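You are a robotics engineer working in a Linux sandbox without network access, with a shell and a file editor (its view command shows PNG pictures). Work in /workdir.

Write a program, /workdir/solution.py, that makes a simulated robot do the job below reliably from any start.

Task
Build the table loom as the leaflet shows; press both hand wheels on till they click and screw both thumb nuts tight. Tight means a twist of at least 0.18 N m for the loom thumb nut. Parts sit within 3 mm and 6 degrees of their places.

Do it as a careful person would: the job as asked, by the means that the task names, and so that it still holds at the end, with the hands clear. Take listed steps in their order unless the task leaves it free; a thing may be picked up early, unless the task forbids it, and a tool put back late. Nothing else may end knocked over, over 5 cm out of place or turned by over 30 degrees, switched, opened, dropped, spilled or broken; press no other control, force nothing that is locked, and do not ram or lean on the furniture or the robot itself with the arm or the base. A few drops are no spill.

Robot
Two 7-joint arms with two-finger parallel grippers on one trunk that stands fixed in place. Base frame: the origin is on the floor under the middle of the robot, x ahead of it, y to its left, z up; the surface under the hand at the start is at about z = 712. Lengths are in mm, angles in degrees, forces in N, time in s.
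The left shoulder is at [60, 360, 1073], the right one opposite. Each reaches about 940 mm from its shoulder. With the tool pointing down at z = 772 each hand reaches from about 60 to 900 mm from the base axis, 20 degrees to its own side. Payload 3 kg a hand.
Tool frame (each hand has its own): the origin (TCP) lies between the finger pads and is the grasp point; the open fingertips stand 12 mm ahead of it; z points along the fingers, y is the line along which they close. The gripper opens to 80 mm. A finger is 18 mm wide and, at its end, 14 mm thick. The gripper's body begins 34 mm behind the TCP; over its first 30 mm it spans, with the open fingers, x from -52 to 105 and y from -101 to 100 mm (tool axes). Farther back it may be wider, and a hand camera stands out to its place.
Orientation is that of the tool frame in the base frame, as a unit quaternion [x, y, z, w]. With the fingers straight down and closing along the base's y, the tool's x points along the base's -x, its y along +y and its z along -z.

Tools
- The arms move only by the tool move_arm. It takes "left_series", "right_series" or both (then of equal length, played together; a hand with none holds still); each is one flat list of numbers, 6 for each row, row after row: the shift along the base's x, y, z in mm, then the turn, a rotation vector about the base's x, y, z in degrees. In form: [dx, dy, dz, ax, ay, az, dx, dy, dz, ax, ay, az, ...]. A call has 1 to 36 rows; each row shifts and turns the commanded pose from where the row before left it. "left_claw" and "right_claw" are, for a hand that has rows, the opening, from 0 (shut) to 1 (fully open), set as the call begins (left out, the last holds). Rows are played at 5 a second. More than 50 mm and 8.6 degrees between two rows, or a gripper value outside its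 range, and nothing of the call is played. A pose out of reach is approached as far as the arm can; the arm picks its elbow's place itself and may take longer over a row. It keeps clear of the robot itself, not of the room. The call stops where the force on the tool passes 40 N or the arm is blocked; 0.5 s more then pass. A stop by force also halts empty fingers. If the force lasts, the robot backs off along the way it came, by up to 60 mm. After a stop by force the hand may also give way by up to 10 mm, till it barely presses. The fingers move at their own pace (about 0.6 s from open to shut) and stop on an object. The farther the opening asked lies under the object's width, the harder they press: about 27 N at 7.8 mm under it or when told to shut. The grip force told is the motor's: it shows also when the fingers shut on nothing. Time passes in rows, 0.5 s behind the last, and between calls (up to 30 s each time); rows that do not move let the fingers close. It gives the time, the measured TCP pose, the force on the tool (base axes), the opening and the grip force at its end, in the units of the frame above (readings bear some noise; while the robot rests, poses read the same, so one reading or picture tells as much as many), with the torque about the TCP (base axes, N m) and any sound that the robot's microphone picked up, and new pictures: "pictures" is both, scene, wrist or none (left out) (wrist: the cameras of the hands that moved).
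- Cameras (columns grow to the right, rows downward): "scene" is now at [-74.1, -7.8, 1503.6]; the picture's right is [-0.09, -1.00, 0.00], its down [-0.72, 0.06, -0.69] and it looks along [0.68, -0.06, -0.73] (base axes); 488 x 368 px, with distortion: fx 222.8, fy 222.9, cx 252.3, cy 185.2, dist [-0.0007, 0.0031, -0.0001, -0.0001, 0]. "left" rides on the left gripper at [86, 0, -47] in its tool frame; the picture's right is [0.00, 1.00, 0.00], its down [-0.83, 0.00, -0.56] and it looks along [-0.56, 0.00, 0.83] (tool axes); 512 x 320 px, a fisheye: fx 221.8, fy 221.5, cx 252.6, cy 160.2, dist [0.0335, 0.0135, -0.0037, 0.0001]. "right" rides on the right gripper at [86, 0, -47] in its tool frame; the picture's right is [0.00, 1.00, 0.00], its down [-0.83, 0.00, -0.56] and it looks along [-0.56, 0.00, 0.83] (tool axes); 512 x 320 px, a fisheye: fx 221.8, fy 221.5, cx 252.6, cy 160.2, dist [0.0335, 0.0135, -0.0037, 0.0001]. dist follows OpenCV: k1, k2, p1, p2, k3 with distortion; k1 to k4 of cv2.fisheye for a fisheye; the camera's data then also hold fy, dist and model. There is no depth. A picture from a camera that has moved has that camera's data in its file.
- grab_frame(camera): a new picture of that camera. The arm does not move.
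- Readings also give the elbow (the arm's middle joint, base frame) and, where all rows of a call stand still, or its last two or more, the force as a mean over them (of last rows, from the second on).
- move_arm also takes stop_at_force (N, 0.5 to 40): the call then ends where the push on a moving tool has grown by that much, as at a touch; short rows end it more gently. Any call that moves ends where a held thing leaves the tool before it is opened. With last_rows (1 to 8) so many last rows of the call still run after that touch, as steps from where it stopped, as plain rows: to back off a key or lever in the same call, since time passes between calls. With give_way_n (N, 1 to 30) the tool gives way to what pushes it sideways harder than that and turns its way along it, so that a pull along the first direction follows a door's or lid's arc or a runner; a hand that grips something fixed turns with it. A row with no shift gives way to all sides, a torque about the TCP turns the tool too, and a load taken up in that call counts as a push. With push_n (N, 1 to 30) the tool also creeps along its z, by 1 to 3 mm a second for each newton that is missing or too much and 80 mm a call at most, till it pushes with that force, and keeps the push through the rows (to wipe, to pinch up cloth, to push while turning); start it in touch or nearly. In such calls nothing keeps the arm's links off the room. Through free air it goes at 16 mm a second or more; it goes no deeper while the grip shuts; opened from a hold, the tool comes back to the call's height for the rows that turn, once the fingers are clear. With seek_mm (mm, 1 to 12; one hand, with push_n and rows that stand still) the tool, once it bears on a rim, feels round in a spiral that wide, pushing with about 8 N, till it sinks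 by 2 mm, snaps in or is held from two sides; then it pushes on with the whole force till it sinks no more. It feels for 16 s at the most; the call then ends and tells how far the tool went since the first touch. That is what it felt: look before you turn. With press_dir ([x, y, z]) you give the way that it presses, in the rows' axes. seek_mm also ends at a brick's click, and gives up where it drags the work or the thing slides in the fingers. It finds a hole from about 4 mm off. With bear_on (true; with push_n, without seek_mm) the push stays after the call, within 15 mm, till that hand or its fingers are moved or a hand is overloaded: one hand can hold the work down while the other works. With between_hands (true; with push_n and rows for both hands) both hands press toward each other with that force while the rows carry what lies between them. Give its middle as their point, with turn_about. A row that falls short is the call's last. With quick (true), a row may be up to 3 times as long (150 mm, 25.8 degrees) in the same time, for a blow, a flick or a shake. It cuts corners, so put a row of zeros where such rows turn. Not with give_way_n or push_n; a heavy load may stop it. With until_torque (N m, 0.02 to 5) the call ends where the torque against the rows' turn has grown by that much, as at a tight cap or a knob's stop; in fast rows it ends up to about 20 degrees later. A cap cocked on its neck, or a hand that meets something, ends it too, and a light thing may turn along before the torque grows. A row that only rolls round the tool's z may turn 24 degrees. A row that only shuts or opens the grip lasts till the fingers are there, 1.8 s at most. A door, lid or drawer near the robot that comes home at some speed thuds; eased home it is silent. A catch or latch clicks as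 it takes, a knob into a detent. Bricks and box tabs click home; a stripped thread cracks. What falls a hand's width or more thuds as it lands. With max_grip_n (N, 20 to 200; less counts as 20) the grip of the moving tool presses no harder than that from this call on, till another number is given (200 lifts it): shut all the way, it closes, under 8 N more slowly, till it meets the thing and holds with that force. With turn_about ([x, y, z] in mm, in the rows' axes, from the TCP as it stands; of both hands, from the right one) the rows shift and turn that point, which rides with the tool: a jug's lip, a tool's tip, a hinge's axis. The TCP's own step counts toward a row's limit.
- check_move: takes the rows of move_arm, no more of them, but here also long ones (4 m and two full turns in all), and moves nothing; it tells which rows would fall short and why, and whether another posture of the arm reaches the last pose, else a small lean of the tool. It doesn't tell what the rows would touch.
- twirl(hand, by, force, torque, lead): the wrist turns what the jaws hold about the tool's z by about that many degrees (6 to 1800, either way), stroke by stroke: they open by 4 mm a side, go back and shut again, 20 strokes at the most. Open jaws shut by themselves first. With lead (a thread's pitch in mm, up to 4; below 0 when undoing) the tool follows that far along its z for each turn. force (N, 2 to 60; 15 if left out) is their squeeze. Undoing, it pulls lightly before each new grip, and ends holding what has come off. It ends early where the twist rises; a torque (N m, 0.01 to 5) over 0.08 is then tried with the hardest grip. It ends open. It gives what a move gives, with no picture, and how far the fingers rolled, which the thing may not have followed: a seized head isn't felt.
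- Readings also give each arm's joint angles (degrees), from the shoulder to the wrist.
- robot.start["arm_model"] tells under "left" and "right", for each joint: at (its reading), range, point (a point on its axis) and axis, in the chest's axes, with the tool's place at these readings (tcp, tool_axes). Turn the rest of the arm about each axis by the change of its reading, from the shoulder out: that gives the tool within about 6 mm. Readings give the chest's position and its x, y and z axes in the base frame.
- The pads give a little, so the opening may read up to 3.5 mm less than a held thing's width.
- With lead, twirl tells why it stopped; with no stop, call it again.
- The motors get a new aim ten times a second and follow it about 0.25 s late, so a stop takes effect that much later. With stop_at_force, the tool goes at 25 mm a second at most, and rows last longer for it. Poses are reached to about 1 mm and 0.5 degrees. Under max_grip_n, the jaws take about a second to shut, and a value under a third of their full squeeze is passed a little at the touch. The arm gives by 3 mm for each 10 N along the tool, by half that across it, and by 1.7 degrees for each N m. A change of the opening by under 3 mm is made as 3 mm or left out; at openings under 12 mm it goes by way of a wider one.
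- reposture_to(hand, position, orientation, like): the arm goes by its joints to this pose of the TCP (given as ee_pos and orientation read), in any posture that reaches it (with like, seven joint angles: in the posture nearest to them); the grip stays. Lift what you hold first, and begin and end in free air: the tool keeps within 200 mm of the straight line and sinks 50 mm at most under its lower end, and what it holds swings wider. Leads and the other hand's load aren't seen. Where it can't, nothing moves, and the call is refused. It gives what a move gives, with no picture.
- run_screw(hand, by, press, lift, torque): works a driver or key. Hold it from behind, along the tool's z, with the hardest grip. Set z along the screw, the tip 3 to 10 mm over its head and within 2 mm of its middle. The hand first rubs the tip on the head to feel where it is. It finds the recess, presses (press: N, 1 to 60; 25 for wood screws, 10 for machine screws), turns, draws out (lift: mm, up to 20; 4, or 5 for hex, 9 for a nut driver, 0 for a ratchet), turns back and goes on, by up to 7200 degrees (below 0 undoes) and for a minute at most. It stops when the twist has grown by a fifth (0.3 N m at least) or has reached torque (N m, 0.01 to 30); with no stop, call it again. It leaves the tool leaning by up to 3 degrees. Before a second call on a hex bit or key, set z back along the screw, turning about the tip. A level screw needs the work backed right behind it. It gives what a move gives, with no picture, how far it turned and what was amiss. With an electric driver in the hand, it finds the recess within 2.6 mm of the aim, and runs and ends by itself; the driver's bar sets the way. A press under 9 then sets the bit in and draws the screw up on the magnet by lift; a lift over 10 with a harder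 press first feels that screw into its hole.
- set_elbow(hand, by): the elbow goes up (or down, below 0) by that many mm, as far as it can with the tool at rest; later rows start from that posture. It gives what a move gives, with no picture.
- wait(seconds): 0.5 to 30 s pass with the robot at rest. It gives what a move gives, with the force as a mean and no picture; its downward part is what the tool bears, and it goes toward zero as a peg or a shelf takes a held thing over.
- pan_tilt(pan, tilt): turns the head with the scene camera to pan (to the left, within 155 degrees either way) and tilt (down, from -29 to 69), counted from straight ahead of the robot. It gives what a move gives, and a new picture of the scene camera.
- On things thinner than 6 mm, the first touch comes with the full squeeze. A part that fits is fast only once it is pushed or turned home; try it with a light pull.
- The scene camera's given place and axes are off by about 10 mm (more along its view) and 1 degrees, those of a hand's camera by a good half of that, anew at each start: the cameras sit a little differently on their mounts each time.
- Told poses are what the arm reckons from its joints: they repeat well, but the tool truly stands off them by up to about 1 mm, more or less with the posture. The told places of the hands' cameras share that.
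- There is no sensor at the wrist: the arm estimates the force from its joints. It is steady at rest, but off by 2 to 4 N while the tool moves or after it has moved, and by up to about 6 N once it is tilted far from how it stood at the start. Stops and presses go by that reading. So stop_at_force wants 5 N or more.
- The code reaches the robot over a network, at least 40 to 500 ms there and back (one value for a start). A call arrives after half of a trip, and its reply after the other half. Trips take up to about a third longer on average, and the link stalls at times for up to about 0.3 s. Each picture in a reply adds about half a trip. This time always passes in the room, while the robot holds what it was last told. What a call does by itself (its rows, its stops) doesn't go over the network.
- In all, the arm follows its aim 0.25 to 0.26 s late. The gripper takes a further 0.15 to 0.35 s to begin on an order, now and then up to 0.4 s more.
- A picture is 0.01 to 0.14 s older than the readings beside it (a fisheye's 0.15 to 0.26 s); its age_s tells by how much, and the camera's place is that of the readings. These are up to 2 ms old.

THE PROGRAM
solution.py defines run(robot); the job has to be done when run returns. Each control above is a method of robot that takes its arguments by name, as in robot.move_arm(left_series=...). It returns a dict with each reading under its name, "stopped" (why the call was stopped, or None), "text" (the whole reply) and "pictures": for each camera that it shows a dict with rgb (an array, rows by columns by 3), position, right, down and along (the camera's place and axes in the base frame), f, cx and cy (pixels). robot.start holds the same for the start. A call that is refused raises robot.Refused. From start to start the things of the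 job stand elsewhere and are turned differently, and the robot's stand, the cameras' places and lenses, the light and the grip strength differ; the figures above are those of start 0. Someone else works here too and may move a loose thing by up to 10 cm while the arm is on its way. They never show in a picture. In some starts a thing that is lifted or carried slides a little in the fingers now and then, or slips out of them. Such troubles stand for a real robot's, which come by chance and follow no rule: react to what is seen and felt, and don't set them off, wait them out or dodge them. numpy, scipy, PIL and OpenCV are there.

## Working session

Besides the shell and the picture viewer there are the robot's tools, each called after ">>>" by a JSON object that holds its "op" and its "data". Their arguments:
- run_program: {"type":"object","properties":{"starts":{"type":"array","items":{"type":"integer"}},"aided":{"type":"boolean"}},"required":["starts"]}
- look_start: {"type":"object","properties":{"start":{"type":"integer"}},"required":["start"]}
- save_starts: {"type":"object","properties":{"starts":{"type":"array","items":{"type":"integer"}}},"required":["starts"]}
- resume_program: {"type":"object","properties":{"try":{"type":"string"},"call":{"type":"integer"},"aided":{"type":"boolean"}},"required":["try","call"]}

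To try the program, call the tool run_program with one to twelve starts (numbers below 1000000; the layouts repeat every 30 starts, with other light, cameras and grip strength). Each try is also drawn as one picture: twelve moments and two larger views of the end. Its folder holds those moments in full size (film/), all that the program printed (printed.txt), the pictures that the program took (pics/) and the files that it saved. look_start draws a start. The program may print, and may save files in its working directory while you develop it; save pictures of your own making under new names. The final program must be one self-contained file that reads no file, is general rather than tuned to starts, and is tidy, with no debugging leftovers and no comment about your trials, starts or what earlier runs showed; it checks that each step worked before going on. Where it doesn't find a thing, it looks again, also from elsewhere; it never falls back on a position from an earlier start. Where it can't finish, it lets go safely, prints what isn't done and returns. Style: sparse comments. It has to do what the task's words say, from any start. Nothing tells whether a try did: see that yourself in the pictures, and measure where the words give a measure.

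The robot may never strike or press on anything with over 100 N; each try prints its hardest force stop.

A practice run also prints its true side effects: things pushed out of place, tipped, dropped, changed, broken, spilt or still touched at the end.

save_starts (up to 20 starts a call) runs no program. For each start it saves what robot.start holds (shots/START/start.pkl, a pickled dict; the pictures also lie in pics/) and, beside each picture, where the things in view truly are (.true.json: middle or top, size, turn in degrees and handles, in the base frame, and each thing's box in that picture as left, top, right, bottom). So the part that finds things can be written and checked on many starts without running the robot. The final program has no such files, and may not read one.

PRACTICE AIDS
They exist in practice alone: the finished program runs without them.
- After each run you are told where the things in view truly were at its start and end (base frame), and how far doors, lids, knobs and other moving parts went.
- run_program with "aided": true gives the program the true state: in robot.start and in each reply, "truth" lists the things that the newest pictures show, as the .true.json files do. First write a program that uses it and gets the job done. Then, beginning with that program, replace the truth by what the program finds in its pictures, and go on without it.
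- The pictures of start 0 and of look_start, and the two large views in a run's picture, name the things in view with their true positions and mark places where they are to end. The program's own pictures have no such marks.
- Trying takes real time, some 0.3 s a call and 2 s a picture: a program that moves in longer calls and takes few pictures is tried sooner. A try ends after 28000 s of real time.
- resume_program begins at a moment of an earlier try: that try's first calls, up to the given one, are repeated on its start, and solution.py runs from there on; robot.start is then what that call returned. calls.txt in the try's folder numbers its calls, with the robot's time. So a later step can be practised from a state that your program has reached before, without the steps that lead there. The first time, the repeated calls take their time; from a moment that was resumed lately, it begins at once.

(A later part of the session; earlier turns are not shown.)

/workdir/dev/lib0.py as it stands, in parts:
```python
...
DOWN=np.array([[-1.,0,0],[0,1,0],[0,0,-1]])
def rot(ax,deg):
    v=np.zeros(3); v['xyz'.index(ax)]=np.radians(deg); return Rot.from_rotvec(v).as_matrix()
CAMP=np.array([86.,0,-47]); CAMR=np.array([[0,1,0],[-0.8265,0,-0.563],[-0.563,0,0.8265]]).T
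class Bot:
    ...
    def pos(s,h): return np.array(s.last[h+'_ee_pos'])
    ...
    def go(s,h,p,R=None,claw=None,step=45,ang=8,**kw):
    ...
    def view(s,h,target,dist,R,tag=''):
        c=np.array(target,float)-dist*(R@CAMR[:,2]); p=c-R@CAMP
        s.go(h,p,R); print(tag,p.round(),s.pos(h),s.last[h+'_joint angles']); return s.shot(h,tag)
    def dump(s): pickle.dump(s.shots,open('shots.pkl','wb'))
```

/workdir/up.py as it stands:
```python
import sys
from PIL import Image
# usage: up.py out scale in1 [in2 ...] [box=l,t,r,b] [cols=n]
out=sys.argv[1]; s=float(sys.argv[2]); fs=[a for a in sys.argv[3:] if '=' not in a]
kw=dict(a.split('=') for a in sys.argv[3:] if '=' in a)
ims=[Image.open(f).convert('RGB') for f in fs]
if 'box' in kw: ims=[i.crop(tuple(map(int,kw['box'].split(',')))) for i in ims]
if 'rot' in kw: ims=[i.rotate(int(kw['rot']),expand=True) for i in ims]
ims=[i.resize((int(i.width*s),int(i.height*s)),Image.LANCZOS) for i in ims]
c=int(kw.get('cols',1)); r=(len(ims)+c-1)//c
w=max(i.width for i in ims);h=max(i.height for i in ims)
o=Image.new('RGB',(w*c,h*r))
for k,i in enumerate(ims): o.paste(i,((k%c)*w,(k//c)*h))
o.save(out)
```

>>> {"op": "run_program", "data": {"starts": [0], "aided": true}}

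```text
start 0: the program ran to its end; ended at 27 s after 28 calls; force stops 0; side effects: none; picture: runs/004_start0/film.png
truly, at the start (base frame, mm): loom side middle [665.0, 235.0, 784.0], turned 0.0 degrees; loom side middle [665.0, 175.0, 784.0], turned 0.0 degrees; loom beam middle [727.0, -285.0, 731.0], turned -90.0 degrees; loom rod middle [735.0, -405.0, 726.0], turned -90.0 degrees; blue heddle middle [740.0, 115.0, 757.0], turned -90.0 degrees; loom beam middle [727.0, -345.0, 731.0], turned -90.0 degrees; loom rod middle [735.0, -455.0, 726.0], turned -90.0 degrees; yellow heddle middle [740.0, 60.0, 757.0], turned -90.0 degrees; bearing key middle [640.0, 97.0, 731.0], turned 103.0 degrees; bearing key middle [533.0, 31.0, 731.0], turned -11.0 degrees; bearing key middle [599.0, -38.0, 731.0], turned 64.0 degrees; bearing key middle [852.0, 13.0, 725.0], turned 146.0 degrees; loom top bar middle [543.0, -80.0, 731.0], turned 0.0 degrees; loom shuttle middle [499.0, -250.0, 724.0], turned -40.0 degrees; loom hand wheel middle [580.0, -284.0, 738.0], turned -90.0 degrees; loom thumb nut middle [630.0, -456.0, 724.0], turned 71.0 degrees
truly, at the end (base frame, mm): loom side middle [665.0, 235.0, 784.0], turned 0.0 degrees; loom side middle [665.0, 175.0, 784.0], turned 0.0 degrees; loom beam middle [727.0, -285.0, 731.0], turned -90.0 degrees; loom rod middle [735.0, -405.0, 726.0], turned -90.0 degrees; blue heddle middle [740.0, 115.0, 757.0], turned -90.0 degrees; loom beam middle [727.0, -345.0, 731.0], turned -90.0 degrees; loom rod middle [735.0, -455.0, 726.0], turned -90.0 degrees; yellow heddle middle [740.0, 60.0, 757.0], turned -90.0 degrees; bearing key middle [640.0, 97.0, 731.0], turned 103.0 degrees; bearing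 key middle [533.0, 31.0, 731.0], turned -11.0 degrees; bearing key middle [599.0, -38.0, 731.0], turned 64.0 degrees; bearing key middle [852.0, 13.0, 725.0], turned 146.0 degrees; loom top bar middle [543.0, -80.0, 731.0], turned 0.0 degrees; loom shuttle middle [499.0, -250.0, 724.0], turned -40.0 degrees; loom hand wheel middle [580.0, -284.0, 738.0], turned -90.0 degrees; loom thumb nut middle [630.0, -456.0, 724.0], turned 71.0 degrees
time: 1.2
left_ee_pos: [499.6, 330.6, 999.6]
left_orientation: [0.001, 1.0, -0.002, 0.001]
left_wrist_force: [-1.3, -3.1, 0.3]
left_ft_torque: [0.37, -0.12, 0.01]
left_width: 79.9
left_gripper_force: 0.0
left_joint angles: [7.2, -12.9, -3.4, 144.4, -0.7, 48.3, 4.3]
left_elbow: [69.9, 364.1, 1398.9]
right_ee_pos: [641.3, -236.3, 1028.7]
right_orientation: [-0.001, 1.0, -0.001, 0.0]
right_wrist_force: [-1.9, -0.6, -0.1]
right_ft_torque: [0.04, -0.19, -0.01]
right_width: 79.9
right_gripper_force: 0.0
right_joint angles: [7.5, 10.3, 4.8, 111.8, -1.1, 58.0, 12.7]
right_elbow: [194.8, -335.0, 1368.9]
left joints allow a turn about the tool's z of: [220.0, -120.0]
chest position: [-0.1, -0.1, 1073.2]
chest axes: [[1.0, 0.0, 0.0], [0.0, 1.0, 0.0001], [0.0, -0.0001, 1.0]]
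head pan, tilt: [-5.0, 46.7]
leaf [734. -90. 992.] [734.6 -91.1 992.5] [20.9, 26.0, 1.7, 101.8, -20.2, 30.4, 37.9]
taken dict_keys(['stopped', 'text', 'taken', 'truth', 'pictures'])
leaf [ 883.   30. 1036.] [ 850.7    6.  1026.9] [26.3, 66.2, 1.9, 27.6, -13.8, 64.2, 30.1]
leaf [ 883.  -50. 1036.] [ 859.6  -13.4 1029.9] [24.9, 67.3, 1.7, 25.1, -12.9, 65.3, 28.1]
leaf [ 883. -130. 1036.] [ 882.4 -128.6 1035.1] [15.5, 51.3, 2.5, 53.3, -11.4, 52.0, 22.0]
leaf [ 883. -210. 1036.] [ 883.7 -210.7 1036.1] [8.8, 44.8, 3.4, 65.1, -9.4, 45.5, 15.9]
leaf [851.  30. 966.] [849.9  19.  968.5] [28.1, 72.4, -1.6, 24.6, -11.2, 61.4, 31.2]
leaf [851. -50. 966.] [851.9 -50.2 966.2] [23.8, 53.6, -1.8, 59.2, -11.8, 44.8, 29.9]
leaf [ 851. -130.  966.] [ 851.4 -130.9  966.3] [17.7, 45.7, -1.0, 73.6, -10.7, 36.8, 24.5]
leaf [ 851. -210.  966.] [ 851.2 -208.8  965.2] [10.6, 41.6, 0.8, 80.9, -8.4, 33.2, 16.7]
leaf [824.  30. 906.] [824.1  29.7 905.8] [30.8, 61.5, -4.0, 53.6, -12.9, 44.0, 37.4]
leaf [824. -50. 906.] [824.4 -50.1 906.5] [25.1, 51.2, -3.1, 72.4, -12.5, 33.9, 32.4]
leaf [ 824. -130.  906.] [ 825.1 -130.4  905.1] [19.5, 45.9, -2.9, 82.5, -12.0, 28.8, 27.4]
leaf [ 824. -210.  906.] [ 824.3 -209.8  906.3] [12.2, 41.9, -1.1, 90.1, -10.5, 23.6, 20.4]
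```

```bash
cd /workdir; ls runs/004_start0 runs/004_start0/pics; cat runs/004_start0/calls.txt | head; python3 up.py tmp/a.png 3 runs/004_start0/pics/001_right.png rot=180
```

```text
runs/004_start0:
calls.txt
film
film.png
pics
printed.txt
shots.pkl
solution.py

runs/004_start0/pics:
000_left.json
000_left.png
000_right.json
000_right.png
000_scene.json
000_scene.png
003_right.json
003_right.png
004_right.json
004_right.png
007_right.json
007_right.png
009_right.json
009_right.png
011_right.json
011_right.png
014_right.json
014_right.png
016_right.json
016_right.png
018_right.json
018_right.png
021_right.json
021_right.png
023_right.json
023_right.png
025_right.json
025_right.png
027_right.json
027_right.png
030_right.json
030_right.png
032_right.json
032_right.png
1 1.2 s move_arm
2 3.4 s move_arm
3 3.5 s grab_frame
4 3.8 s grab_frame
5 6.8 s move_arm
6 7.0 s grab_frame
7 8.1 s move_arm
8 8.2 s grab_frame
9 10.6 s move_arm
10 10.7 s grab_frameTraceback (most recent call last):
  File "/workdir/up.py", line 6, in <module>
    ims=[Image.open(f).convert('RGB') for f in fs]
         ~~~~~~~~~~^^^
    fp = builtins.open(filename, "rb")
FileNotFoundError: [Errno 2] No such file or directory: 'runs/004_start0/pics/001_right.png'
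```

View /workdir/runs/004_start0/film.png

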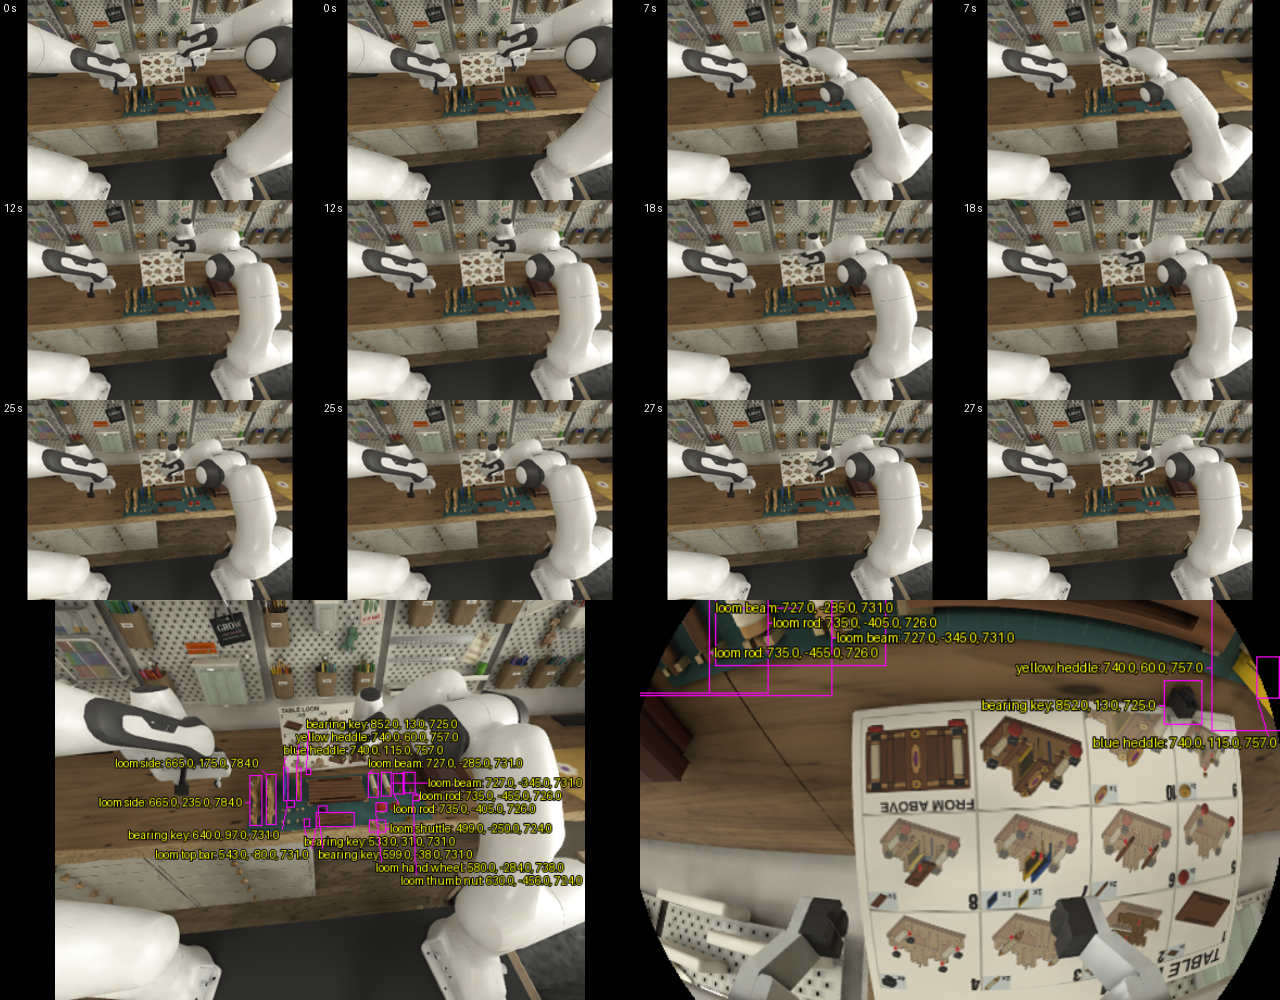

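```bash
cd /workdir; P=runs/004_start0/pics; python3 up.py tmp/a.png 3 $P/027_right.png rot=180;  python3 up.py tmp/b.png 3 $P/018_right.png rot=180; cat $P/027_right.json
```

```text
{"position": [726.4, -52.0, 914.0], "right": [-0.0022, 1.0, 0.0039], "down": [0.513, -0.0022, 0.8584], "along": [0.8584, 0.0039, -0.513], "f": 221.8, "cx": 252.6, "cy": 160.2, "fy": 221.5, "dist": [0.0335, 0.0135, -0.0037, 0.0001], "model": "fisheye", "age_s": 0.205}
```

View /workdir/tmp/a.png

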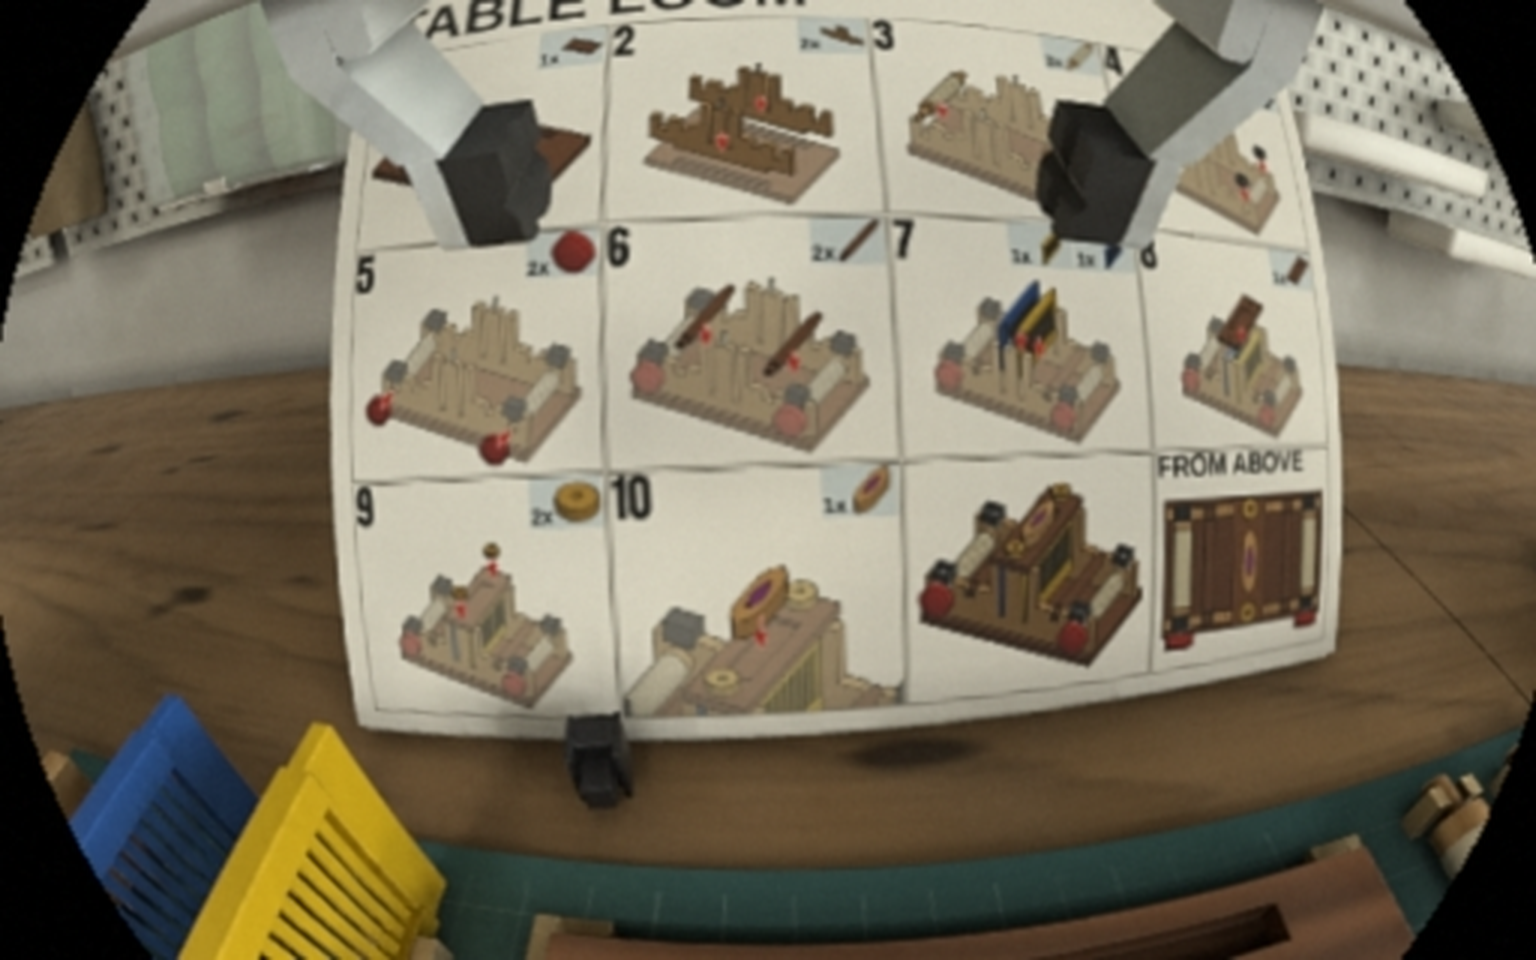

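View /workdir/tmp/b.png

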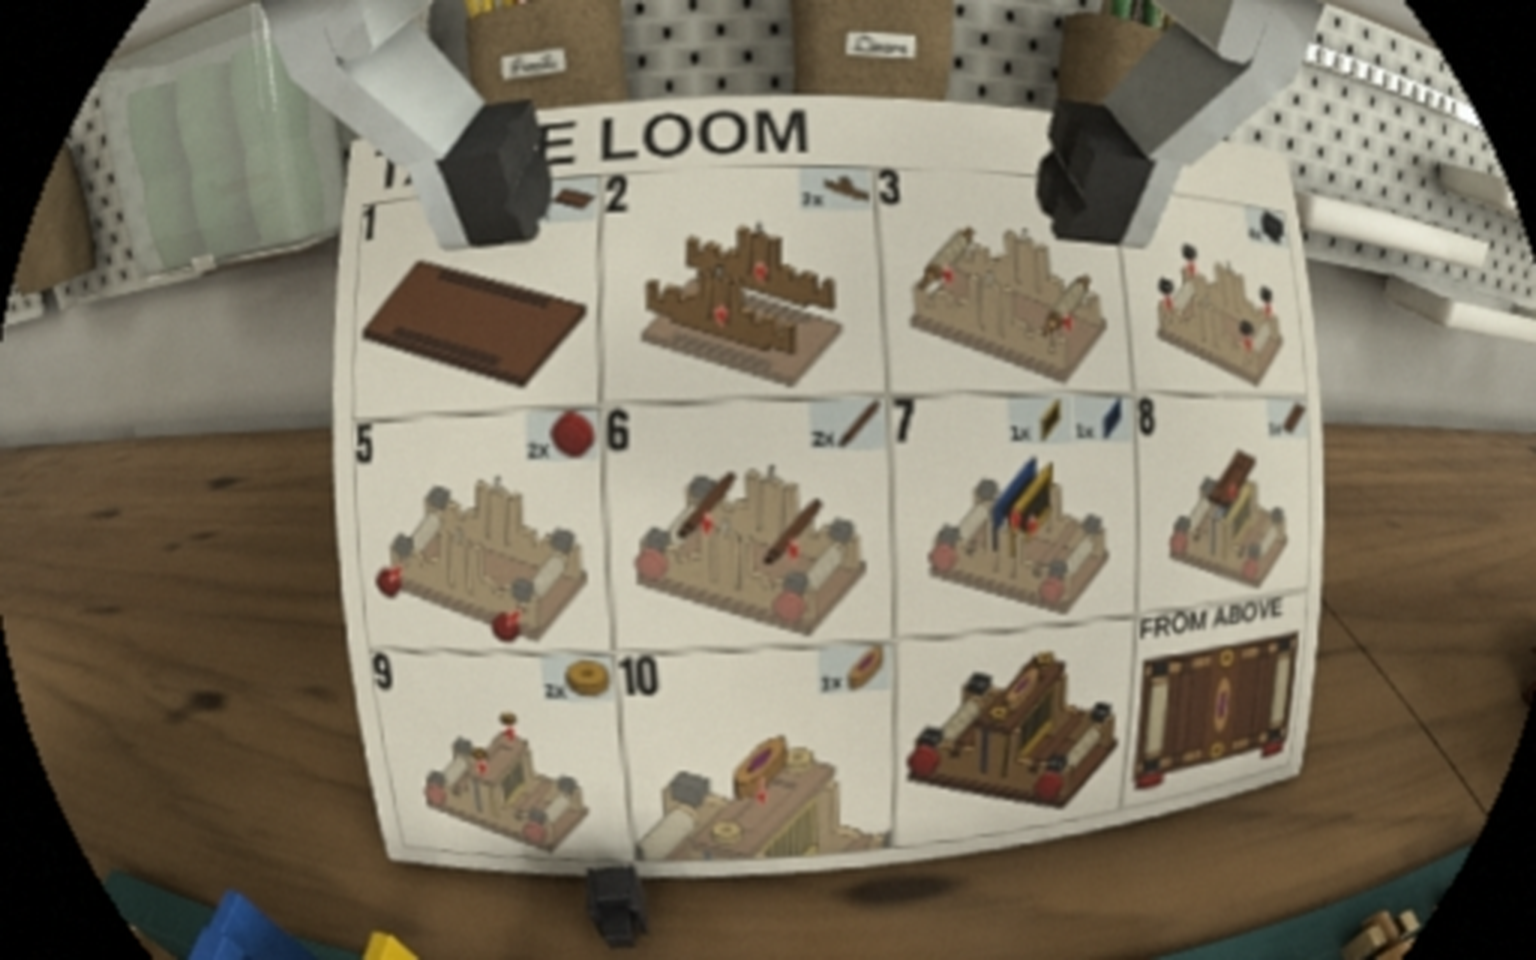

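```bash
cd /workdir; cat > dev/e2.py <<'E'
def O(yaw,tilt): return rot('z',yaw)@rot('y',-tilt)@DOWN
def run(robot):
    b=Bot(robot)
    def V(h,t,d,yaw,tilt,tag,safe=None):
        R=O(yaw,tilt); c=np.array(t,float)-d*(R@CAMR[:,2]); p=c-R@CAMP
        if safe:
            q=b.pos(h); b.go(h,[q[0],q[1],max(q[2],safe)]); b.go(h,[p[0],p[1],max(p[2],safe)],R)
        b.view(h,t,d,R,tag)
    b.go('right',[500,-400,1000])
    L='left'
    V(L,[600,60,718],260,0,0,'cal')
    V(L,[600,60,718],260,0,-30,'cal')
    V(L,[600,60,718],260,60,-10,'cal')
    V(L,[600,60,718],260,-60,-10,'cal')
    V(L,[600,60,718],260,-120,-10,'cal')
    V(L,[665,205,800],190,-90,-34,'sidetop',950)
    V(L,[665,241,780],190,-90,25,'side',950)
    V(L,[665,241,800],130,-90,25,'side')
    V(L,[590,241,770],130,-90,25,'side',900)
    V(L,[740,241,770],130,-90,25,'side',900)
    V(L,[543,205,760],150,0,25,'sideend',950)
    V(L,[590,205,790],130,0,-30,'sidetop',950)
    V(L,[665,205,840],150,0,-30,'sidetop',950)
    V(L,[740,88,790],150,0,-30,'hedtop',950)
    V(L,[690,88,760],130,0,15,'hedend',900)
    V(L,[533,31,731],125,-11,25,'key',900)
    V(L,[533,31,731],125,-11,-30,'key',800)
    V(L,[533,31,731],125,-60,10,'key',800)
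    b.go(L,b.pos(L)+[0,0,200]); b.go(L,[450,400,1000],DOWN)
    Rr='right'
    V(Rr,[600,-200,718],260,0,0,'cal')
    V(Rr,[600,-200,718],260,0,-30,'cal')
    V(Rr,[600,-200,718],260,-60,-10,'cal')
    V(Rr,[600,-200,718],260,60,-10,'cal')
    V(Rr,[600,-200,718],260,120,-10,'cal')
    V(Rr,[533,31,731],125,79,20,'key',850)
    V(Rr,[599,-38,731],125,64,20,'key',850)
    V(Rr,[599,-38,731],125,-26,20,'key',850)
    V(Rr,[740,55,760],135,90,20,'hed',900)
    V(Rr,[720,-100,735],220,0,-34,'base',900)
    V(Rr,[660,-100,735],140,0,-34,'base')
    V(Rr,[780,-100,735],140,0,-25,'base')
    V(Rr,[640,-100,730],180,0,25,'base')
    V(Rr,[543,-80,735],135,0,-34,'bar',850)
    V(Rr,[543,-80,735],130,0,25,'bar',800)
    V(Rr,[499,-250,730],135,-40,-34,'shuttle',850)
    V(Rr,[499,-250,730],125,-40,25,'shuttle',800)
    V(Rr,[580,-310,740],135,0,25,'wheel',850)
    V(Rr,[580,-310,750],135,0,-34,'wheel',850)
    V(Rr,[580,-284,745],130,90,15,'wheel',850)
    V(Rr,[580,-310,745],135,170,15,'wheel',880)
    V(Rr,[727,-285,735],135,90,15,'beam',880)
    V(Rr,[727,-315,735],140,90,-34,'beam',850)
    V(Rr,[735,-430,730],140,90,-34,'rod',850)
    V(Rr,[660,-315,735],135,0,0,'beamend',850)
    V(Rr,[630,-456,730],130,0,-34,'nut',850)
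    V(Rr,[630,-456,730],120,0,25,'nut',800)
    b.dump()
E
cat dev/lib0.py dev/e2.py > solution.py
```

```text
(no output)
```

>>> {"op": "run_program", "data": {"starts": [0], "aided": true}}

```text
start 0: the program ran to its end; ended at 177 s after 155 calls; force stops 0; side effects: none; picture: runs/005_start0/film.png
truly, at the start (base frame, mm): loom side middle [665.0, 235.0, 784.0], turned 0.0 degrees; loom side middle [665.0, 175.0, 784.0], turned 0.0 degrees; loom beam middle [727.0, -285.0, 731.0], turned -90.0 degrees; loom rod middle [735.0, -405.0, 726.0], turned -90.0 degrees; blue heddle middle [740.0, 115.0, 757.0], turned -90.0 degrees; loom beam middle [727.0, -345.0, 731.0], turned -90.0 degrees; loom rod middle [735.0, -455.0, 726.0], turned -90.0 degrees; yellow heddle middle [740.0, 60.0, 757.0], turned -90.0 degrees; bearing key middle [640.0, 97.0, 731.0], turned 103.0 degrees; bearing key middle [533.0, 31.0, 731.0], turned -11.0 degrees; bearing key middle [599.0, -38.0, 731.0], turned 64.0 degrees; bearing key middle [852.0, 13.0, 725.0], turned 146.0 degrees; loom top bar middle [543.0, -80.0, 731.0], turned 0.0 degrees; loom shuttle middle [499.0, -250.0, 724.0], turned -40.0 degrees; loom hand wheel middle [580.0, -284.0, 738.0], turned -90.0 degrees; loom thumb nut middle [630.0, -456.0, 724.0], turned 71.0 degrees
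truly, at the end (base frame, mm): loom side middle [665.0, 235.0, 784.0], turned 0.0 degrees; loom side middle [665.0, 175.0, 784.0], turned 0.0 degrees; loom beam middle [727.0, -285.0, 731.0], turned -90.0 degrees; loom rod middle [735.0, -405.0, 726.0], turned -90.0 degrees; blue heddle middle [740.0, 115.0, 757.0], turned -90.0 degrees; loom beam middle [727.0, -345.0, 731.0], turned -90.0 degrees; loom rod middle [735.0, -455.0, 726.0], turned -90.0 degrees; yellow heddle middle [740.0, 60.0, 757.0], turned -90.0 degrees; bearing key middle [640.0, 97.0, 731.0], turned 103.0 degrees; bearing key middle [533.0, 31.0, 731.0], turned -11.0 degrees; bearing key middle [599.0, -38.0, 731.0], turned 64.0 degrees; bearing key middle [852.0, 13.0, 725.0], turned 146.0 degrees; loom top bar middle [543.0, -80.0, 731.0], turned 0.0 degrees; loom shuttle middle [499.0, -250.0, 724.0], turned -40.0 degrees; loom hand wheel middle [580.0, -284.0, 738.0], turned -90.0 degrees; loom thumb nut middle [630.0, -456.0, 724.0], turned 71.0 degrees
36.4  26.6 788.8] [2.2, 36.6, 28.4, 123.3, -35.5, 18.7, -2.4]
cal [ 540. -200.  886.] [ 539.7 -200.5  885.7] [10.3, 10.6, 7.9, 136.3, -2.9, 33.5, 20.5]
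cal [ 632. -200.  894.] [ 631.8 -200.8  893.4] [7.0, 37.5, 7.9, 88.8, 2.8, 82.9, 13.3]
cal [ 585. -174.  894.] [ 584.8 -174.1  894.7] [15.7, 17.1, 1.9, 124.0, 14.1, 41.9, 67.0]
cal [ 585. -226.  894.] [ 583.7 -226.4  893. ] [5.6, 17.0, 10.5, 123.6, -13.8, 47.3, -34.0]
cal [ 615. -226.  894.] [ 615.6 -225.7  894. ] [-0.7, 18.6, 16.0, 123.7, -24.6, 38.3, -86.1]
key [532.  27. 789.] [532.3  26.3 789.9] [12.3, 37.7, 24.8, 122.7, 1.5, 8.5, -50.2]
key [597. -42. 789.] [595.9 -41.2 789.4] [9.1, 37.9, 20.3, 120.4, 3.3, 8.1, -43.8]
key [595. -36. 789.] [594.6 -35.8 789.1] [68.8, 43.8, -34.2, 116.0, 13.6, 18.6, 57.2]
hed [740.  42. 824.] [739.9  42.2 824.2] [19.2, 58.6, 12.9, 68.8, 10.0, 44.7, -71.2]
base [ 764. -100.  868.] [750.4 -31.6 899.2] [22.6, 70.6, 2.5, 29.0, 5.5, 91.6, -20.9]
base [ 704. -100.  788.] [735.3 -52.7 867.3] [21.6, 74.3, 2.4, 26.4, 5.4, 96.7, -9.3]
base [ 816. -100.  794.] [735.2 -53.6 866. ] [21.5, 76.4, 2.9, 22.7, 5.0, 98.2, -8.7]
base [ 583. -100.  816.] [582.7 -99.7 815.2] [54.5, 31.7, -27.5, 132.3, -12.9, -2.6, 46.4]
bar [587. -80. 783.] [587.7 -80.6 782.2] [23.0, 50.3, 1.1, 84.2, 12.4, 77.4, 17.9]
bar [529. -80. 795.] [529.1 -79.7 795.6] [66.3, 33.2, -32.3, 138.2, -6.5, -6.3, 47.8]
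shuttle [ 533. -279.  778.] [ 533.1 -279.3  777.9] [14.9, 33.0, -12.3, 119.5, 34.4, 60.1, 16.8]
shuttle [ 492. -244.  788.] [ 491.1 -243.3  787.7] [75.7, 33.6, -47.3, 152.1, 7.8, -3.2, 67.3]
wheel [ 562. -310.  803.] [ 562.4 -309.8  802.6] [24.4, 26.9, -23.0, 146.3, -26.2, -18.2, 32.6]
wheel [ 624. -310.  798.] [ 624.3 -309.9  798.3] [-9.4, 46.7, 16.5, 90.4, -8.6, 78.7, 10.5]
wheel [ 580. -287.  807.] [ 579.2 -287.2  805.2] [-39.2, 32.6, 40.9, 132.2, -13.9, 23.6, -80.1]
wheel [ 587. -311.  810.] [ 586.4 -310.4  810.2] [-43.8, 41.8, 49.2, 117.9, -34.9, 54.2, -142.0]
beam [ 727. -292.  800.] [ 727.3 -291.9  799.4] [-28.1, 50.3, 35.1, 97.9, -17.4, 40.0, -80.0]
beam [ 727. -271.  788.] [ 727.3 -270.7  788.1] [4.5, 51.4, 13.5, 85.0, -49.2, 65.0, -45.8]
rod [ 735. -386.  783.] [ 735.1 -385.3  783. ] [-3.9, 49.4, 10.6, 89.8, -52.7, 57.2, -50.6]
beamend [ 670. -315.  800.] [ 670.  -314.5  800. ] [-9.5, 35.7, 13.6, 112.5, -14.4, 33.4, 13.9]
nut [ 674. -456.  773.] [ 674.3 -455.8  773.8] [-13.6, 58.9, 8.9, 69.8, -11.3, 86.2, -2.5]
nut [ 625. -456.  785.] [ 626.1 -456.8  783.9] [-19.4, 33.8, 5.8, 133.4, -15.0, -11.5, 0.1]
```

```bash
cd /workdir; cat > dev/cam.py <<'E'
import numpy as np, cv2, pickle
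from scipy.spatial.transform import Rotation as Rot
from scipy.optimize import least_squares
class View:
    def __init__(s,p,corr=None):
        s.p=p; s.rgb=p['rgb']; s.c0=np.array(p['position'],float)
        R=np.array([p['right'],p['down'],p['along']],float).T
        u,_,vt=np.linalg.svd(R); s.R0=u@vt
        s.f=np.array([p['f'],p['fy']]); s.pp=np.array([p['cx'],p['cy']]); s.k=np.array(p['dist'])
        s.set(np.zeros(6) if corr is None else corr)
    def set(s,x):
        s.c=s.c0+s.R0@x[:3]; s.R=s.R0@Rot.from_rotvec(np.radians(x[3:6])).as_matrix()
        p=s.p
        s.f=np.array([p['f'],p['fy']]); s.pp=np.array([p['cx'],p['cy']]); s.k=np.array(p['dist'])
        if len(x)>6:
            s.f=s.f+x[6:8]; s.pp=s.pp+x[8:10]
        if len(x)>10: s.k=s.k+np.r_[x[10:12]*0.01,0,0]
    def project(s,P):
        Q=(np.asarray(P,float)-s.c)@s.R
        r=np.hypot(Q[...,0],Q[...,1])+1e-9; t=np.arctan2(r,Q[...,2]); t2=t*t; k=s.k
        td=t*(1+t2*(k[0]+t2*(k[1]+t2*(k[2]+t2*k[3]))))
        return Q[...,:2]*(td/r)[...,None]*s.f+s.pp
    def rays(s,uv):
        m=(np.asarray(uv,float)-s.pp)/s.f; td=np.linalg.norm(m,axis=-1)+1e-9; t=td.copy(); k=s.k
        for _ in range(8):
            t2=t*t; t=td/(1+t2*(k[0]+t2*(k[1]+t2*(k[2]+t2*k[3]))))
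        return np.concatenate([m*(np.sin(t)/td)[...,None],np.cos(t)[...,None]],-1)@s.R.T
    def plane(s,o,u,v,ur,vr,sc):
        a=np.arange(ur[0],ur[1],np.sign(ur[1]-ur[0])/sc); b=np.arange(vr[0],vr[1],np.sign(vr[1]-vr[0])/sc)
        P=np.array(o,float)+a[None,:,None]*np.array(u,float)+b[:,None,None]*np.array(v,float)
        m=s.project(P).astype(np.float32)
        return cv2.remap(s.rgb,m[...,0],m[...,1],cv2.INTER_CUBIC)
def gridded(im,ur,vr,sc,step=10,gamma=0.75):
    im=(255*(im/255.)**gamma).astype(np.uint8); ov=im.copy()
    for a in range(int(np.ceil(min(ur)/step))*step,int(max(ur))+1,step):
        x=int(round(abs(a-ur[0])*sc)); cv2.line(ov,(x,0),(x,im.shape[0]),(255,255,255),1)
    for a in range(int(np.ceil(min(vr)/step))*step,int(max(vr))+1,step):
        y=int(round(abs(a-vr[0])*sc)); cv2.line(ov,(0,y),(im.shape[1],y),(255,255,255),1)
    im=cv2.addWeighted(im,0.75,ov,0.25,0)
    for a in range(int(np.ceil(min(ur)/step))*step,int(max(ur))+1,step):
        cv2.putText(im,str(a),(int(abs(a-ur[0])*sc)+1,12),0,0.38,(255,255,0),1)
    for a in range(int(np.ceil(min(vr)/step))*step,int(max(vr))+1,step):
        cv2.putText(im,str(a),(1,int(abs(a-vr[0])*sc)-2),0,0.38,(255,255,0),1)
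    return im
def save(n,im): cv2.imwrite(n,im[...,::-1])
def tile(ims,cols):
    w=max(i.shape[1] for i in ims);h=max(i.shape[0] for i in ims); r=(len(ims)+cols-1)//cols
    o=np.zeros((h*r,w*cols,3),np.uint8)
    for k,i in enumerate(ims): o[(k//cols)*h:(k//cols)*h+i.shape[0],(k%cols)*w:(k%cols)*w+i.shape[1]]=i
    return o
E
cat > dev/t1.py <<'E'
from cam import *
S=pickle.load(open('../runs/005_start0/shots.pkl','rb'))
ims=[]
for i,s in enumerate(S):
    im=np.ascontiguousarray(s['rgb'][::-1,::-1]); cv2.putText(im,f"{i} {s['tag']}",(5,20),0,0.6,(255,255,0),2); ims.append(im)
save('../tmp/a.png',tile(ims[:18],4)); save('../tmp/b.png',tile(ims[23:],4))
E
cd dev; python3 t1.py
```

```text
(no output)
```

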